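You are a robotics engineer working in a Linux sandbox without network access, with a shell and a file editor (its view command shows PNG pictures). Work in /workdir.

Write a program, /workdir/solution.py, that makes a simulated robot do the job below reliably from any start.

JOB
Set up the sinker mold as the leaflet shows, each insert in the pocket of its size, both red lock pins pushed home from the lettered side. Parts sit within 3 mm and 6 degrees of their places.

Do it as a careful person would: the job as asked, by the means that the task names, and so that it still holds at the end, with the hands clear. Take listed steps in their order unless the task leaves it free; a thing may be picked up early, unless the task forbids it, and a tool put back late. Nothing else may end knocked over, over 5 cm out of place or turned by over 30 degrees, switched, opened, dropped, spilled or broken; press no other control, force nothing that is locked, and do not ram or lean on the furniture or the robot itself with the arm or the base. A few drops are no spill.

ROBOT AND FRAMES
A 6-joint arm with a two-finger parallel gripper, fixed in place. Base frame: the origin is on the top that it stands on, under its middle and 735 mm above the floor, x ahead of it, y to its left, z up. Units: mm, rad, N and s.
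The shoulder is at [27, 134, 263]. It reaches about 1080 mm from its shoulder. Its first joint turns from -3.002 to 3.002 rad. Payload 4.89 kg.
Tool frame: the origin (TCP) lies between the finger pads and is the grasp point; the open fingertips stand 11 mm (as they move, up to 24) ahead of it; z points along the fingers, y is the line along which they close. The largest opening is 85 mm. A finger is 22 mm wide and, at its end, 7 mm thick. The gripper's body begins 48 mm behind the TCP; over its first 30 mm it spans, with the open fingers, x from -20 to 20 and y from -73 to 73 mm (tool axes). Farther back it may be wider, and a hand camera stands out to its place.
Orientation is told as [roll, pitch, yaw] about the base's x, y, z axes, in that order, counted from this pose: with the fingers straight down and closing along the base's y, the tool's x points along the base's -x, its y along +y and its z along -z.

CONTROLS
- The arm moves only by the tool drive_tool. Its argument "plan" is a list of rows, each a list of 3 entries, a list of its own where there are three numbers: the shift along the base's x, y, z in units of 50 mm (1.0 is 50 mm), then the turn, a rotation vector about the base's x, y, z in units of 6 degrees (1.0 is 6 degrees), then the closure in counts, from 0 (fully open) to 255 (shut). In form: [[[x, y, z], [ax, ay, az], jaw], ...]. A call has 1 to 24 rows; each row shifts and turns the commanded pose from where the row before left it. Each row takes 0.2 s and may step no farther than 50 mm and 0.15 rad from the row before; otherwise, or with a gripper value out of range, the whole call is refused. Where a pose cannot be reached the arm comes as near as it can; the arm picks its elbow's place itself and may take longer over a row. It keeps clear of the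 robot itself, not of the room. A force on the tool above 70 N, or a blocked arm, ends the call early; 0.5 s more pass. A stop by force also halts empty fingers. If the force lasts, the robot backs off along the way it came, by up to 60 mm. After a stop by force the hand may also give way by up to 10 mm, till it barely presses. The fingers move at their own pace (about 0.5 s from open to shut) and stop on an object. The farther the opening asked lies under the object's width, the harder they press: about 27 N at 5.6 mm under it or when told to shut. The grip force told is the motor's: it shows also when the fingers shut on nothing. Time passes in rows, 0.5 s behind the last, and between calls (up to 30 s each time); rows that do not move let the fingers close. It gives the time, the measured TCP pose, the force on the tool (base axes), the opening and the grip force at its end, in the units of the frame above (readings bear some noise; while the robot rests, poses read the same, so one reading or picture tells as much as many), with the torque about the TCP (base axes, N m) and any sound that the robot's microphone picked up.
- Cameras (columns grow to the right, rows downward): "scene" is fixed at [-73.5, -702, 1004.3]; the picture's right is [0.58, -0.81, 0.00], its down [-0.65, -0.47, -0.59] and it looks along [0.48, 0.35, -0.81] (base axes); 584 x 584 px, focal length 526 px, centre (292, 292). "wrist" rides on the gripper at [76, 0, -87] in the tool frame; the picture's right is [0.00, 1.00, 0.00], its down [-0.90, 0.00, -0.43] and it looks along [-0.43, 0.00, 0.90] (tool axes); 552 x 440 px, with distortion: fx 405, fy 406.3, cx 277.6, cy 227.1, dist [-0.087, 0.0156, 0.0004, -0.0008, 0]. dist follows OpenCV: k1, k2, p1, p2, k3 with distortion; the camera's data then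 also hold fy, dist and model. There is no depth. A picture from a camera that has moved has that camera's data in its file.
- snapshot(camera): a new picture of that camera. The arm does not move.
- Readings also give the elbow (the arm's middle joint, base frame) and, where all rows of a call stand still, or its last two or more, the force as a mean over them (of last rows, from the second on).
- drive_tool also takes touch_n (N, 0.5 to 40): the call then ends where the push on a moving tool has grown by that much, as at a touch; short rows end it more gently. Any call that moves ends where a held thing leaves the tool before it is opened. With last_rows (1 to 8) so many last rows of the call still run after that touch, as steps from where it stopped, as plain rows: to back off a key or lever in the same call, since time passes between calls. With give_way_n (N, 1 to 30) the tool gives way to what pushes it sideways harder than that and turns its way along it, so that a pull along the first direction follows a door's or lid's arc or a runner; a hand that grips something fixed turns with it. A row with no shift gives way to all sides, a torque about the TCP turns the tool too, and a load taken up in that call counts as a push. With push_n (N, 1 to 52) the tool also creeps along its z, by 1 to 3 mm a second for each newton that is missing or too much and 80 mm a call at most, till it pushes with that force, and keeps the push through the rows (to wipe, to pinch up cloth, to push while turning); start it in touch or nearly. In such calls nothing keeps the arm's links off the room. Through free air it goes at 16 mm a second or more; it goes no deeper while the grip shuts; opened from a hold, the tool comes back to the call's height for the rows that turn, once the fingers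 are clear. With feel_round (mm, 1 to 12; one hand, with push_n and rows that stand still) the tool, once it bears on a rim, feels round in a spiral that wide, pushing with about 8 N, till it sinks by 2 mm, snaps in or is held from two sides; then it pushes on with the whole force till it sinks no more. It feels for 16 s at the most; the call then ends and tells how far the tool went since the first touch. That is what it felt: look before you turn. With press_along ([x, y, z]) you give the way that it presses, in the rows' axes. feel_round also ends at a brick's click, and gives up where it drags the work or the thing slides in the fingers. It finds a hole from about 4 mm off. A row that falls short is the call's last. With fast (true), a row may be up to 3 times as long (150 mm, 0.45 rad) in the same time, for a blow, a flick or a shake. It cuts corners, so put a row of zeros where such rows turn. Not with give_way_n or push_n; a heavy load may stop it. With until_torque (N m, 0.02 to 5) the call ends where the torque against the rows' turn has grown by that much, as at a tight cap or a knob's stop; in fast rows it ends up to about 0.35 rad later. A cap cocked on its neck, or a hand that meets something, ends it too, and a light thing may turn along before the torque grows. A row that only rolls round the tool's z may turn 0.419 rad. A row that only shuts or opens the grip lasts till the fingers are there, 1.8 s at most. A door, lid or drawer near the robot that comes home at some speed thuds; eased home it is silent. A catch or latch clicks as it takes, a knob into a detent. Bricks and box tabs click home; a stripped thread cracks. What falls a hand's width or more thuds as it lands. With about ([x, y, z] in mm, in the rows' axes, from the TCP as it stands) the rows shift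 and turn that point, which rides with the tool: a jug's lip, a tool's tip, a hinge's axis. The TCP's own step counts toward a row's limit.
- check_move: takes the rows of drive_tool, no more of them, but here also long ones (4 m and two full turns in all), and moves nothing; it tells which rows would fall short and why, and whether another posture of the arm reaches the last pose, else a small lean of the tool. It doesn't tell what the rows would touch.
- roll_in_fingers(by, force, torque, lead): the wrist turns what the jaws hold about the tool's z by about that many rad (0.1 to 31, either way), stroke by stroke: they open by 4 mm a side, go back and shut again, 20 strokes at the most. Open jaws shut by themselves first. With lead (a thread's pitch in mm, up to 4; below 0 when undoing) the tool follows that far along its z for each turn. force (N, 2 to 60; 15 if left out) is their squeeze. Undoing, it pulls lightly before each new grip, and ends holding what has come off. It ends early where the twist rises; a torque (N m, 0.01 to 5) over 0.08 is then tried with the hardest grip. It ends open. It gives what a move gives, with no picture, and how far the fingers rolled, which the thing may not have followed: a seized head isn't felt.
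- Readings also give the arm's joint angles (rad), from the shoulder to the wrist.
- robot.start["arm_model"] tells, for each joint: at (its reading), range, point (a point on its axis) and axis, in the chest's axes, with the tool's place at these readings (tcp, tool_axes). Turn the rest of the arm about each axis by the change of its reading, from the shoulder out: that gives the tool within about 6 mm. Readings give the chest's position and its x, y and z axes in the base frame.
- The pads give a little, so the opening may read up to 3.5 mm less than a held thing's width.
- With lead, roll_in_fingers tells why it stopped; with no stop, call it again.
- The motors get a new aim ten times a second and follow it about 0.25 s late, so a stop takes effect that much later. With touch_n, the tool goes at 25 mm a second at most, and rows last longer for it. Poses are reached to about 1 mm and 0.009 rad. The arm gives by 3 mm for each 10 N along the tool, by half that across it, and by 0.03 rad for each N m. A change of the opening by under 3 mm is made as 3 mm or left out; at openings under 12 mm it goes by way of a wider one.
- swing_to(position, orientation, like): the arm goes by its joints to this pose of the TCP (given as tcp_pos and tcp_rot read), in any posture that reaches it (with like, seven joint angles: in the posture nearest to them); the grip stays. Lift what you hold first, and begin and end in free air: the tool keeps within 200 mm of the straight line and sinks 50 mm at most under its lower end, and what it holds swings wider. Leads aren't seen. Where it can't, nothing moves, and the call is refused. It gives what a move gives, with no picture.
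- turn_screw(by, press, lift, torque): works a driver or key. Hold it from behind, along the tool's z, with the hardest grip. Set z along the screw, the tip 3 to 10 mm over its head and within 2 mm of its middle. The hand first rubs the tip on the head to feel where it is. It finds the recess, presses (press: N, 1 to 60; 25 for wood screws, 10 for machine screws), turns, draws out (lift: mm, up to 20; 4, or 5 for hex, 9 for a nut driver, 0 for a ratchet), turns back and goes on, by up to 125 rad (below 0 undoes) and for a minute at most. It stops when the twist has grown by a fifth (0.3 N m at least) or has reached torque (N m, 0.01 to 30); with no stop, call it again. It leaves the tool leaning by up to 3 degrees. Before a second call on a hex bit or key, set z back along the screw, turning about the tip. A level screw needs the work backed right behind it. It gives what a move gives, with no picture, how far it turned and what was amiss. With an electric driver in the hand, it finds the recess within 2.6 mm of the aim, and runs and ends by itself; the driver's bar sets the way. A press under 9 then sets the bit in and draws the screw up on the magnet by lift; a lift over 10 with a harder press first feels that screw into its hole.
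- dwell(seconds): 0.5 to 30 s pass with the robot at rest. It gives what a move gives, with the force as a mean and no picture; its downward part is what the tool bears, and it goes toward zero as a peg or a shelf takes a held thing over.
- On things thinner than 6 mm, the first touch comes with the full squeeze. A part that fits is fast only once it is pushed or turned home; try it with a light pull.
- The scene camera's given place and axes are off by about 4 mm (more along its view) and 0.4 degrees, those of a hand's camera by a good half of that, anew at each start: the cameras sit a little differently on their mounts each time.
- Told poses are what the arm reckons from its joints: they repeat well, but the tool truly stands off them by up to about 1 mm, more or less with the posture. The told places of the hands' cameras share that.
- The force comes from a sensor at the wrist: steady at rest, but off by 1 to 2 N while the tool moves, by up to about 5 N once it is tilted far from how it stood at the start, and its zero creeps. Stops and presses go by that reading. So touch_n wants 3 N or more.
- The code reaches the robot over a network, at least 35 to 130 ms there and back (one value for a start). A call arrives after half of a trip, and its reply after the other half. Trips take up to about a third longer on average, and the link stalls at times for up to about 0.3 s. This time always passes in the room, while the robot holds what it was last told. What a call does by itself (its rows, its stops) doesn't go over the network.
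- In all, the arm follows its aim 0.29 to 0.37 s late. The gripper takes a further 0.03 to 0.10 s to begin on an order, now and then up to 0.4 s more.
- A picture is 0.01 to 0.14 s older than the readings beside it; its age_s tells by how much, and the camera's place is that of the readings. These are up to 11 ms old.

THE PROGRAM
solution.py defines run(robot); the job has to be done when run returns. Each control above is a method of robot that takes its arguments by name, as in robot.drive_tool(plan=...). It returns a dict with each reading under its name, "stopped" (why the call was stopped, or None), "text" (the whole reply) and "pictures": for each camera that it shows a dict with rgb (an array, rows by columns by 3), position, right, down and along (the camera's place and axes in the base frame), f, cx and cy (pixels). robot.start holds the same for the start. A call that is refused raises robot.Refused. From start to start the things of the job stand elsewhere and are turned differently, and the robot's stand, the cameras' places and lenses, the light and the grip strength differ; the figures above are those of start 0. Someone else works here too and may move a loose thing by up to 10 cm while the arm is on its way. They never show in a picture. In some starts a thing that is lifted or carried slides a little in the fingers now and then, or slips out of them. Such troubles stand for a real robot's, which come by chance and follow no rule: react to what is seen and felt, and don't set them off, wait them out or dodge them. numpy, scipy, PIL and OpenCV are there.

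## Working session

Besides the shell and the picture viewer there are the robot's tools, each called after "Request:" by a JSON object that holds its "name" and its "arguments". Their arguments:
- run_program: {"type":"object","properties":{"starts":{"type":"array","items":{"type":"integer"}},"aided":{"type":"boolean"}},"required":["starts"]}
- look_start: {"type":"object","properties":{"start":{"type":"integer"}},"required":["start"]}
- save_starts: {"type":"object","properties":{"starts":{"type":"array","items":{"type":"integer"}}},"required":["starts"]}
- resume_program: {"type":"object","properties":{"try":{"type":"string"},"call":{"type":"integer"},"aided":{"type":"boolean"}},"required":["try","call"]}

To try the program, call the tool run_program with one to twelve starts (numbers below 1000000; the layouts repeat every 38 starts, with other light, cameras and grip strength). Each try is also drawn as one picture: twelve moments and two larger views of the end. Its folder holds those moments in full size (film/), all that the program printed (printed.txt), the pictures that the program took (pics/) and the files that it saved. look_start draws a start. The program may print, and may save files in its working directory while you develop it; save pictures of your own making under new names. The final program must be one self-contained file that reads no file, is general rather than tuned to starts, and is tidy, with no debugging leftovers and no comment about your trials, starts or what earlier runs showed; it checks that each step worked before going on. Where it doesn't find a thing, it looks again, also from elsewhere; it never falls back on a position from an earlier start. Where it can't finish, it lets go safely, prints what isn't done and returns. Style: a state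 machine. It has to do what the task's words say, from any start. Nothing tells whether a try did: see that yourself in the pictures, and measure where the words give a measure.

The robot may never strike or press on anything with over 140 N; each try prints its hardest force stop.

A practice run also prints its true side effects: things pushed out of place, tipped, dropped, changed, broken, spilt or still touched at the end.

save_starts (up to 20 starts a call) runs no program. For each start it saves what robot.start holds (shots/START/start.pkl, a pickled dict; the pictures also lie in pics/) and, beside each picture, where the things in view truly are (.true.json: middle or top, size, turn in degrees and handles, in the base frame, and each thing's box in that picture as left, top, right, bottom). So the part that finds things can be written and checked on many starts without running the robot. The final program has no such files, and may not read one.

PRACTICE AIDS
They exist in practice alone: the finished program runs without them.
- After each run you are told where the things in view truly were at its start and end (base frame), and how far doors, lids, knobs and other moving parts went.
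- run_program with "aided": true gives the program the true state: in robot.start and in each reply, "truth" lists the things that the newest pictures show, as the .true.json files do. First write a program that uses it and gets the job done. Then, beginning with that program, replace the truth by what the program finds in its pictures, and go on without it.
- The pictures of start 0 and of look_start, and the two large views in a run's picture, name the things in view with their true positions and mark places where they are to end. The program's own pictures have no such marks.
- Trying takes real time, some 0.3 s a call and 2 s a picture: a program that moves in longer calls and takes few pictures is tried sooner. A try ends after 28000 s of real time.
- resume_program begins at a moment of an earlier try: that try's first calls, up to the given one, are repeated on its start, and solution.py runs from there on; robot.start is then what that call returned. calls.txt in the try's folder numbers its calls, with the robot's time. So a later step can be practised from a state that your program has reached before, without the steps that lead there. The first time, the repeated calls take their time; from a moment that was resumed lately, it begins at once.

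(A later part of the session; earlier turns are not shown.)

```bash
cd /workdir && cat src/75_bench.py; cat dev/devhead.py dev/build.py
```

```text
# ---------------------------------------------------------------- the bench

class Bench:
    """The things on the table as last seen, and the moves and looks among them."""

    def __init__(self, robot):
        self.robot, self.arm = robot, Arm(robot)
        self.camera_error = np.zeros(7)
        self.mount = View(robot.start["pictures"]["wrist"], self.camera_error).told.inverse() @ self.arm.tool
        self.board = self.block = self.leaflet = self.load = None
        self.done, self.loose = [], []

    def seated(self, *left_out):
        return [Thing(step.kind, self.block.pose @ step.seat) for step in self.done if step not in left_out]

    def shapes(self, *left_out):
        """The solids of all things but those left out, which may be named as things, kinds or steps."""
        things = [self.board, self.block, self.leaflet] + self.seated(*left_out) + self.loose
        return shapes_of(thing for thing in things if thing and thing not in left_out and thing.kind not in left_out)

    def load_shapes(self, view):
        return placed(view.tool @ self.load.pose, self.load.kind.shapes) if self.load else []

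    def ground(self):
        """What a loose part may rest on."""
        plates = [thing for thing in self.seated() + self.loose if thing.kind is PLATE]
        return Solids(shapes_of([self.board, self.block] + plates))

    def planner(self, *left_out):
        return Planner(self.arm, self.shapes(*left_out))

    def go(self, goal):
        hub = tool_pose(self.board.pose((80, -20, 0)), self.board.pose.yaw - 45)
        gap = max(self.arm.gap, 85.2 - self.arm.jaw / 3)
        stops = self.planner().route(goal, gap, self.load, hub)
        self.arm.through([(stops[0], 20 if self.load else 30)] + [(stop, 48) for stop in stops[1:]] + [(goal, 30)])

    def look(self, goal=None):
        if goal:
            self.go(goal)
        picture = self.robot.snapshot(camera="wrist")["pictures"]["wrist"]
        return View(picture, self.camera_error, self.mount, self.arm.gap)

    def look_at(self, point, height, yaw, back=0.0):
        """A view of a point, the camera facing yaw if the arm can manage that; None if it cannot be seen."""
        if not self.load:
            self.arm.set_opening(85)
        yaws = [yaw + a for a in (0, 30, -30, 90, -90, 180)]
        goal = self.planner().viewpoint(point, height, yaws, 85, self.load, back)
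        return goal and self.look(goal)

    def scene_view(self):
        return View(self.robot.snapshot(camera="scene")["pictures"]["scene"], np.zeros(7))

    def rise(self, height):
        self.arm.through([(self.arm.aim + Z * height, 15)])

    def let_go(self, extra):
        """Opens by extra and lifts the fingers clear."""
        self.arm.open(self.load.width + extra)
        self.load = None
        self.rise(45)

    def take_stock(self, views, kinds):
        """Replaces the loose parts of these kinds that the views should show by those that they do show."""
        self.loose = [thing for thing in self.loose if thing.kind not in kinds
                      or not any(view.sees(thing.middle[None], border=40)[0] for view in views)]
        if PLATE in kinds:
            centre = np.mean([view.on_level(view.centre, 25) for view in views], axis=0)
            levels = [Pose.level((*centre[:2], z), self.board.pose.yaw) for z in (22, BOARD_TOP)]
            found = [find_flat(PLATE, views, level, (220, 220, 90), self.shapes()) for level in levels]
            found = [seen for seen in [max(found, key=lambda seen: seen.evidence)] if seen.score > 0.5]
        else:
            known = [thing for thing in self.seated() + self.loose if thing.kind is not PLATE]
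            found = search(views, kinds, self.ground(), self.shapes(self.leaflet), known)
        dev_seen("stock", found)  # DEV
        self.loose += found

    def recognise(self, thing, views):
        """What the views show at a loose thing's place, put on the list in its stead; None if nothing is there."""
        self.loose.remove(thing)
        others = self.shapes(self.leaflet)
        if thing.kind is PLATE:
            seen = Sighting(fit(thing, views, LEVEL, others, reaches=(16, 10, 5, 3, 2)), views, others)
        else:
            pixel = views[0].project(thing.pose(head_of(thing.kind)[0])[None])[0]
            guesses = resting_guesses(views[0], pixel, ALIKE[thing.kind.colour], self.ground())
            seen = identify([thing] + guesses, views, others)
        dev_seen("recognise", [seen], support(seen, views[:1], others))  # DEV
        if seen.score < 0.45 or support(seen, views[:1], others)[0] < 0.4:
            return None
        self.loose.append(seen)
        return seen

    def measure_load(self, view):
        """Measures how the part lies in the fingers, where it may have slid. False if it is not to be seen."""
        held, others = view.tool @ self.load.pose, self.shapes()
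        pads = view.tool(Z * (finger_tip(self.load.width) - 8))
        best, best_share = None, 0.0
        for slide, pivot in itertools.product((0, 3, 6, 10), (0, 8, -8, 18, -18)):
            R = turn(view.tool.y * math.radians(pivot))
            guess = Thing(self.load.kind, Pose(pads + R @ (held.p - pads) - Z * slide, R @ held.R))
            thing = fit(guess, [view], (1, 0.4, 1, 0.3, 3, 0.3), others, axes=view.tool.R)
            share = support(thing, [view], others)[0] - 0.05 * bool(slide or pivot)
            if share > best_share:
                best, best_share = thing, share
        dev_load(best, best_share, held, view)  # DEV
        if best_share > 0.4:
            self.load = Load(best.kind, view.tool.inverse() @ best.pose)
        return best_share > 0.4

    def track_mold(self, base, views):
        """Measures the mold anew, as a whole and then by its base. False if it is not where it was."""
        in_hand = self.load_shapes(views[0])
        others = shapes_of(self.loose) + in_hand
        mold = fit(Thing(assembly(self.done), self.block.pose), views, (2, 2, 0.2, 0.1, 0.1, 0.7), others, reaches=(12, 8, 4, 2))
        share, count = support(mold, views, others)
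        dev("mold", share, count, self.block.pose.local(mold.pose.p), mold.pose.yaw - self.block.pose.yaw)  # DEV
        if share < 0.55 or count < 25:
            return False
        self.block = Thing(BLOCK, mold.pose)
        seen = fit(Thing(base.kind, mold.pose @ base.pose), views, (0.4, 0.4, 0.1, 0.05, 0.05, 0.15),
                   self.shapes(base.kind) + in_hand, reaches=(2, 2))
        self.block = Thing(BLOCK, seen.pose @ base.pose.inverse())
        dev("base", mold.pose.local(self.block.pose.p), self.block.pose.yaw - mold.pose.yaw, self.block.pose.p)  # DEV
        return True

    def is_seated(self, step, views):
        seat, others = self.block.pose @ step.seat, self.shapes(step)
        seen = fit(Thing(step.kind, seat), views, (0.7, 0.7, 4, 3, 3, 1), others, axes=seat.R)
        share, count = support(seen, views, others)
        off = seat.local(seen.middle) - step.kind.middle
        dev("seated?", step.name, share, count, off, angle(seen.pose.z, seat.z))  # DEV
        return share > 0.45 and count > 20 and np.linalg.norm(off) < 2.5 and angle(seen.pose.z, seat.z) < 5.5


# ---- DEV logging
import traceback, time
np.set_printoptions(precision=2, suppress=True, linewidth=200)
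_D = dict(clock=0, truth=[], n=0, tool=None)
_NAME = {"1/4 oz insert": "quarter", "1/2 oz insert": "half", "1 oz insert": "one ounce", "2 oz insert": "two ounce", "leaflet": "leaflet", "board": "board"}
def dev(*a):
    def f(x):
        if isinstance(x, (float, np.floating)): return f"{x:.2f}"
        if isinstance(x, tuple): return "(" + " ".join(f(y) for y in x) + ")"
        return str(x)
    print(f"{_D['clock']:.0f}#{_D['n']}", *map(f, a))
def dev_trace(): dev("BLOCKED", " < ".join(f"{f.name}:{f.lineno}" for f in traceback.extract_tb(__import__("sys").exc_info()[2])[::-1]), __import__("sys").exc_info()[1])
def _truth(thing):
    ts = [t for t in _D["truth"] if _NAME.get(thing.kind.name, thing.kind.name) in t["name"]]
    if not ts: return ""
    t = min(ts, key=lambda t: np.linalg.norm(thing.middle - t["centre"]))
    return f"T{(thing.middle - t['centre']).round(1)} t{t['tilt']}"
def dev_seen(tag, things, *more):
    for t in things:
        if t: dev(" ", tag, t.kind.name, t.middle.round(1), f"tilt {t.tilt:.0f} yaw {t.pose.yaw:.1f}", float(t.score), _truth(t), *more)
def dev_load(best, share, held, view):
    if best: dev("  load", share, view.tool.R.T @ (best.pose.p - held.p), np.degrees(view.tool.R.T @ swing(held.z, best.pose.z)), _truth(best))
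def dev_look(job): job.look()
class _Spy:
    def __init__(s, robot): s.r = robot; s.start = robot.start; s.Refused = robot.Refused
    def drive_tool(s, **k):
        _D["n"] += 1; r = s.r.drive_tool(**k); _D["clock"] = r["clock"]
        if r["clock"] > 800: raise SystemExit("too long")
        if r["stopped"] and "as much as was asked" not in r["stopped"]: dev("STOP", r["stopped"][:200])
        if "heard" in r["text"] or "sound" in r["text"]: dev("SOUND", [l for l in r["text"].split("\n") if "heard" in l or "sound" in l])
        return r
    def snapshot(s, **k):
        _D["n"] += 1; r = s.r.snapshot(**k); _D["truth"] = r.get("truth", [])
        return r
_run = run
def run(robot):
    _run(_Spy(robot)); dev("end; cpu", time.process_time())
import glob,sys,re
s=''.join(open(f).read() for f in sorted(glob.glob('/workdir/src/*.py')))
if sys.argv[1:]==['final']: s=''.join(l for l in s.splitlines(True) if not l.rstrip().endswith('# DEV'))
else: s+=open('/workdir/dev/devhead.py').read()
compile(s,'solution.py','exec'); open('/workdir/solution.py','w').write(s); print(len(s.splitlines()),'lines')
```

```bash
cd /workdir && cat src/80_job.py
```

```text
# ---------------------------------------------------------------- the job

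SHOULDER_SWEEP = 224
# How often a state may be entered for one step; 20 times where not listed.
PATIENCE = {"find_board": 9, "measure_leaflet": 8, "survey": 4, "find_mold": 8, "back_off": 6, "check_seat": 5, "make_room": 7}
# Where the part is aimed after each miss, in its seat's axes.
RETRY_OFFSETS = vec((0, 0, 0), (1.2, 0, 0), (-1.2, 0, 0), (0, 1.2, 0), (0, -1.2, 0), (2.4, 0, 0), (-2.4, 0, 0))


class GiveUp(Exception):
    """The job cannot be finished."""


class Job(Bench):
    """The state machine. Each state is a method that returns the next state."""

    def __init__(self, robot):
        super().__init__(robot)
        self.todo, self.visits = leaflet_steps(), collections.Counter()
        self.leaflet_home = self.target = self.stations = self.trouble = None
        self.leaflet_shift, self.close_views, self.last_seen = np.zeros(3), [], None

    step = property(lambda self: self.todo[0])

    def run(self):
        state = self.find_board
        while state:
            self.visits[state.__name__] += 1
            dev("--", state.__name__)  # DEV
            try:
                if self.visits[state.__name__] > PATIENCE.get(state.__name__, 20):
                    raise GiveUp(f"no headway in {state.__name__}")
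                state = state()
            except Dropped:
                state = self.after_drop
            except (Blocked, self.robot.Refused):
                dev_trace()  # DEV
                state = self.back_off
            except GiveUp as reason:
                state = None if self.trouble else self.give_up
                self.trouble = self.trouble or str(reason)
        if self.todo:
            print(f"Not done ({self.trouble}): {', '.join(step.name for step in self.todo)}.")
        else:
            print(f"The mold is set up, but: {self.trouble}." if self.trouble else "The mold is set up.")

    # ---- getting to know the bench

    def find_board(self):
        """Finds board and leaflet in the scene picture; failing that, the hand's camera looks round too."""
        views, attempt = [self.scene_view()], self.visits["find_board"]
        if attempt > 1:
            high = np.r_[self.arm.aim.p[:2], 520]
            self.arm.through([(Pose(high, self.arm.aim.R), 48), (tool_pose(high, 45 * attempt - 225, 20), 48)])
            views = [self.scene_view(), self.look()]
        pose, score = scan(views, BOARD_PATTERN, Pose((450, 0, 0)), (550, 700, 180))
        if score < 2:
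            return self.find_board
        self.board = fit(Thing(BOARD, pose), views, (20, 20, 0.1, 0.1, 0.1, 4), reaches=(10, 6, 4, 2))
        pose, _ = scan(views, LEAFLET_PATTERN, self.board.pose + self.board.pose.y * 190, (130, 90, 25))
        self.leaflet = Thing(LEAFLET, pose)
        return self.measure_leaflet

    def measure_leaflet(self):
        """The leaflet has to stand outside the shoulder's sweep during the job, and in its old place after it."""
        attempt, pose = self.visits["measure_leaflet"], self.leaflet.pose
        self.arm.set_opening(85)
        view = self.look(tool_pose(pose((50 + 20 * (attempt % 3), 40, 500)), pose.yaw + 90))
        pose, _ = scan([view], LEAFLET_PATTERN, pose, (110, 90, 15))
        leaflet = fit(Thing(LEAFLET, pose), [view], LEVEL, reaches=(10, 6, 4, 2))
        dev_seen("leaflet", [leaflet], support(leaflet, [view]))  # DEV
        if support(leaflet, [view])[0] < 0.5:
            return self.measure_leaflet
        self.leaflet, self.leaflet_home = leaflet, self.leaflet_home or leaflet.pose
        if self.trouble or not self.todo:
            self.leaflet_shift = (self.leaflet_home.p - leaflet.pose.p) * (1, 1, 0)
            return self.slide_leaflet if np.linalg.norm(self.leaflet_shift) > 12 else self.park
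        shifts = np.outer(np.arange(0, 250), leaflet.pose.x)
        corner = (leaflet.pose @ SHEET)((-210, 0, 297))
        radius = np.linalg.norm((corner + shifts - self.arm.joints.origin)[:, :2], axis=1)
        self.leaflet_shift = shifts[np.argmax(radius > SHOULDER_SWEEP + 12)]
        return self.slide_leaflet if radius[0] < SHOULDER_SWEEP else self.survey

    def slide_leaflet(self):
        """Takes the leaflet by its top edge and moves it, just off the table."""
        sheet, arm = self.leaflet.pose @ SHEET, self.arm
        tools = [Pose(sheet((0, 1.5, 272 + finger_tip(3))), basis(-sheet.z, sign * sheet.y)) for sign in (1, -1)]
        tool = min(tools, key=lambda pose: abs(arm.joints.solve(pose)[0][5]))
        arm.set_opening(44)
        self.go(tool + sheet.z * 50)
        dev_look(self)  # DEV
        if arm.line(tool, 5, touch_n=4):
            if arm.close_on(LEAFLET.width):
                arm.through([(tool + Z * 5, 3), (tool + Z * 5 + self.leaflet_shift, 15)])
                dev("leaflet load", arm.force, arm.gap)  # DEV
                arm.line(tool + self.leaflet_shift, 2)
                self.leaflet = Thing(LEAFLET, self.leaflet.pose + self.leaflet_shift)
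            arm.open(44)
        arm.through([(arm.aim + sheet.z * 60, 15)])
        return self.measure_leaflet

    def survey(self):
        """Looks over the whole board, calibrates the hand's camera on the block and lists the loose parts."""
        board, yaw = self.board.pose, self.board.pose.yaw
        aside = -15 - 25 * (self.visits["survey"] % 3 - 1)
        views = [self.look_at(board((x, aside, 0)), 245, yaw) for x in (220, 40, -140, -310)]
        views = [view for view in views if view]
        self.block = find_flat(BLOCK, views, board @ Pose((0, -35, BOARD_TOP)), (130, 130, 40))
        dev_seen("block", [self.block])  # DEV
        block = self.block.pose
        close = [self.look(tool_pose(block((x, 0, 123)), block.yaw + a)) for x, a in ((-25, 0), (0, -90), (25, 180))]
        self.block = fit(self.block, close, (5, 5, 0.3, 0.1, 0.1, 3), calibrate=True, reaches=(14, 10, 8, 5, 3, 2, 2, 2))
        dev_seen("block", [self.block], support(self.block, close), self.camera_error)  # DEV
        if support(self.block, close)[0] < 0.6:
            self.camera_error[:] = 0
            return self.survey
        self.board = fit(self.board, views, (20, 20, 0.1, 0.1, 0.1, 3), self.block.shapes, reaches=(24, 16, 8, 4, 2))
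        dev_seen("board", [self.board], support(self.board, views))  # DEV
        for kinds in [[PLATE], *ALIKE.values()]:
            self.take_stock(views, kinds)
        return self.next_step

    # ---- fetching a part

    def next_step(self):
        self.visits.clear()
        self.stations, self.last_seen = None, self.block.pose.p
        return self.choose_part if self.todo else self.check_mold

    def choose_part(self):
        seat = self.block.pose(self.step.seat.p)
        parts = [thing for thing in self.loose if thing.kind is self.step.kind]
        if not parts:
            return self.search_part
        best = max(parts, key=lambda part: min(part.score, 0.55) - np.linalg.norm(part.middle - seat) / 5000)
        self.last_seen = best.middle
        return self.aim_at(best)

    def search_part(self):
        """Looks for the step's part, first where it was last and then farther and farther off."""
        kinds, board = ALIKE.get(self.step.kind.colour, [PLATE]), self.board.pose
        if self.stations is None:
            grid = board(vec(*itertools.product(range(-450, 451, 180), (-230, -30, 150), [0])))
            points = [self.last_seen * (1, 1, 0)] + sorted(grid, key=lambda point: np.linalg.norm(point - self.last_seen))
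            self.stations = iter([(point, board.yaw + yaw) for yaw in (90, 0) for point in points])
        for point, yaw in self.stations:
            view = self.look_at(point, 200, yaw, back=20)
            if view:
                self.take_stock([view], kinds)
            if any(thing.kind is self.step.kind for thing in self.loose):
                return self.choose_part
        raise GiveUp(f"the {self.step.kind.name} is not to be found")

    def aim_at(self, part):
        self.target, self.close_views = part, []
        dev("target", part.kind.name)  # DEV
        return self.approach if part.tilt < 5 or part.kind is LOCK_PIN else self.inspect

    def inspect(self):
        """Looks at a part that lies or leans from its head's end and from the side."""
        before = self.target
        facing = math.degrees(math.atan2(-before.pose.z[1], -before.pose.z[0]))
        views = [self.look_at(before.middle, 105, facing + a, back) for a, back in ((90, 0), (0, 40))]
        self.close_views = [view for view in views[::-1] if view]
        if self.close_views:
            self.target = self.recognise(before, self.close_views)
        return self.approach if self.target and self.target.kind is before.kind else self.choose_part

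    def plan_grip(self):
        """The best grip on the target: one that seats it at once, else one that sets it down for a better grip."""
        part, planner = self.target, self.planner(self.target)
        grips = plate_grips(part) if part.kind is PLATE else turned_grips(part, self.board.pose.yaw)
        usable = cheapest_first([(grip.cost, grip) for grip in grips], planner.grip_cost)
        ways = [lambda load: part.kind is self.step.kind and planner.seating(load, self.block.pose, self.step),
                lambda load: part.kind not in PINS and planner.setting_down(load, self.board.pose, False),
                lambda load: part.kind is not PLATE and planner.setting_down(load, self.board.pose, True)]
        return next((grip for way, grips in zip(ways, itertools.tee(usable, 3)) for grip in grips if way(grip.load)), None)

    def approach(self):
        """Hovers over the grip and looks again, until the part is where it was thought to be."""
        grip, before = self.plan_grip(), self.target
        if not grip:
            return self.make_room
        dev("grip", grip.tool.p, grip.tool.z, grip.tool.x, grip.opening, grip.load.pose.p)  # DEV
        self.arm.set_opening(grip.opening + 10)
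        view = self.look(grip.tool + Z * max(42, 92 - grip.tool.p[2]))
        self.target = self.recognise(before, [view] + self.close_views)
        if not self.target or self.target.kind is not before.kind or angle(self.target.pose.z, before.pose.z) > 12:
            return self.choose_part
        return self.approach if np.linalg.norm(self.target.middle - before.middle) > 8 else self.take

    def make_room(self):
        """No grip has room: moves the part's nearest neighbour away, or else looks for the part afresh."""
        near = Solids(self.target.shapes)
        gaps = {thing: near.distance(thing.pose(thing.kind.probes)).min() for thing in self.loose
                if thing is not self.target and thing.kind is not PLATE}
        if min(gaps.values(), default=99) < 40 and self.visits["make_room"] % 3:
            return self.aim_at(min(gaps, key=gaps.get))
        self.loose.remove(self.target)
        return self.choose_part

    def take(self):
        grip, arm, part = self.plan_grip(), self.arm, self.target
        if not grip:
            return self.make_room
        arm.set_opening(grip.opening)
        self.go(Pose(np.r_[grip.tool.p[:2], max(arm.aim.p[2], grip.tool.p[2] + 30)], grip.tool.R))
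        if arm.line(grip.tool, 5, touch_n=5) and arm.close_on(grip.load.width):
            self.loose.remove(part)
            self.load, self.stations = Load.gripped(part, arm.tool), None
            dev("held", arm.gap, self.load.pose.p - grip.load.pose.p, arm.force)  # DEV
            return self.align if part.kind is self.step.kind else self.set_down
        dev("missed", arm.gap, arm.tool.p - grip.tool.p)  # DEV
        arm.open(grip.opening)
        self.rise(50)
        view = self.look_at(part.middle, 170, self.board.pose.yaw + 90)
        for kinds in ALIKE.values() if view else ():
            self.take_stock([view], kinds)
        return self.choose_part

    def set_down(self):
        """Rests the part on the board, upright if it can be, to take it again in a better way."""
        kind, planner, arm = self.load.kind, self.planner(), self.arm
        tool = kind not in PINS and planner.setting_down(self.load, self.board.pose, False)
        tool = tool or planner.setting_down(self.load, self.board.pose, True)
        if not tool:
            raise GiveUp(f"there is no room to set the {kind.name} down")
        self.go(tool + Z * 16)
        dev_look(self)  # DEV
        arm.follow([tool + Z * height for height in np.r_[13, 10, 7, np.arange(5, -5, -1.2)]], touch_n=3.5)
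        dev("set down", arm.tool.p - tool.p)  # DEV
        self.loose.append(Thing(kind, tool @ self.load.pose))
        self.let_go(16)
        return self.give_up if self.trouble else self.choose_part

    # ---- seating it

    def align(self):
        """Holds the part just off its seat, and measures it and the mold in one picture."""
        home = self.planner().seating(self.load, self.block.pose, self.step)
        if not home or self.visits["miss"] >= len(RETRY_OFFSETS):
            self.visits["miss"] = 0
            return self.set_down
        view = self.look(home + self.block.pose.R @ self.step.stand_off)
        if not self.measure_load(view):
            return self.set_down
        return self.enter if self.track_mold(self.step.base, [view]) else self.find_mold

    def find_mold(self):
        """Looks from higher up for a mold that is not where it was."""
        base, attempt = self.step.base, self.visits["find_mold"]
        around = self.block.pose @ base.pose
        view = self.look_at(around.p, 230, around.yaw + 50 + 40 * attempt, back=30)
        seen = view and find_flat(base.kind, [view], around, (130, 130, 40), self.shapes(base.kind) + self.load_shapes(view))
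        dev_seen("mold", [seen])  # DEV
        if not seen or seen.score < 0.45:
            return self.find_mold
        self.block = Thing(BLOCK, seen.pose @ base.pose.inverse())
        return self.align

    def enter(self):
        """Eases the part in; where it meets the rim, draws it back to aim anew."""
        step, arm, block = self.step, self.arm, self.block.pose
        home, seat = self.planner().seating(self.load, block, step), block @ step.seat
        if not home:
            return self.set_down
        mouth = home + seat(RETRY_OFFSETS[self.visits["miss"]] + Z * step.depth) - seat.p
        start = mouth + seat.z * 3.5
        arm.through([(start + Z * max(arm.aim.p[2] - start.p[2], 6), 20), (start, 5)])
        short = arm.push_in(-seat.z, step.depth + 3.5)
        dev("entered", step.name, short, seat.local(arm.tool(self.load.pose.p)))  # DEV
        if short < 3:
            self.let_go(8)
            return self.check_seat
        self.visits["miss"] += 1
        arm.through([(arm.aim + seat.z * (step.depth + 9 - short), 6)])
        return self.align

    def check_seat(self):
        """Looks, if need be from a second side, whether the part sits where it should."""
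        step, view = self.step, self.look()
        self.last_seen = self.block.pose(step.seat.p)
        if not self.is_seated(step, [view]):
            view = self.look_at(self.last_seen, 130, self.block.pose.yaw + 90, back=50)
            if not (view and self.track_mold(step.base, [view]) and self.is_seated(step, [view])):
                return self.search_part
        self.done.append(self.todo.pop(0))
        return self.next_step

    def check_mold(self):
        """A last look at all the parts that show; one that has left its place is taken up again."""
        block = self.block.pose
        views = [self.look_at(block((x, 0, 50)), 130, block.yaw + 90, back=40) for x in (50, -50)]
        views = [view for view in views if view]
        self.track_mold(self.done[-1].base, views)
        self.todo = [step for step in self.done if step.kind not in INSERTS and not self.is_seated(step, views)]
        self.done = [step for step in self.done if step not in self.todo]
        return self.next_step if self.todo else self.measure_leaflet

    # ---- troubles and the end

    def after_drop(self):
        dev("DROPPED")  # DEV
        self.last_seen, self.load, self.stations = self.arm.tool(self.load.pose.p), None, None
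        self.rise(30)
        if self.trouble:
            return self.give_up
        return self.check_seat if self.visits["enter"] else self.search_part

    def back_off(self):
        """Rises a little after a move that failed, and takes the work up again."""
        self.arm.line(self.arm.aim + Z * 30, 10)
        if self.trouble:
            return self.give_up
        if self.load:
            return self.align if self.load.kind is self.step.kind else self.set_down
        if not self.todo or not self.loose and not self.done:
            return self.measure_leaflet if self.leaflet else self.find_board
        return self.choose_part

    def give_up(self):
        self.visits = collections.Counter(back_off=self.visits["back_off"] // 2)
        if self.load:
            return self.set_down
        return self.measure_leaflet if self.leaflet_home else None

    def park(self):
        self.arm.open(85)
        return None


def run(robot):
    Job(robot).run()
```

View /workdir/start0/pics/000_scene.png

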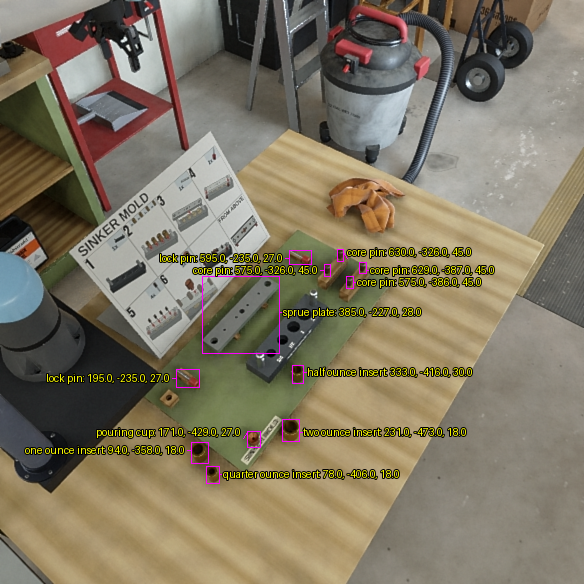

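```bash
cd /workdir && python dev/build.py && nproc && free -g
```

```text
1490 lines
2
               total        used        free      shared  buff/cache   available
Mem:               3           0           3           0           0           3
Swap:              0           0           0
```

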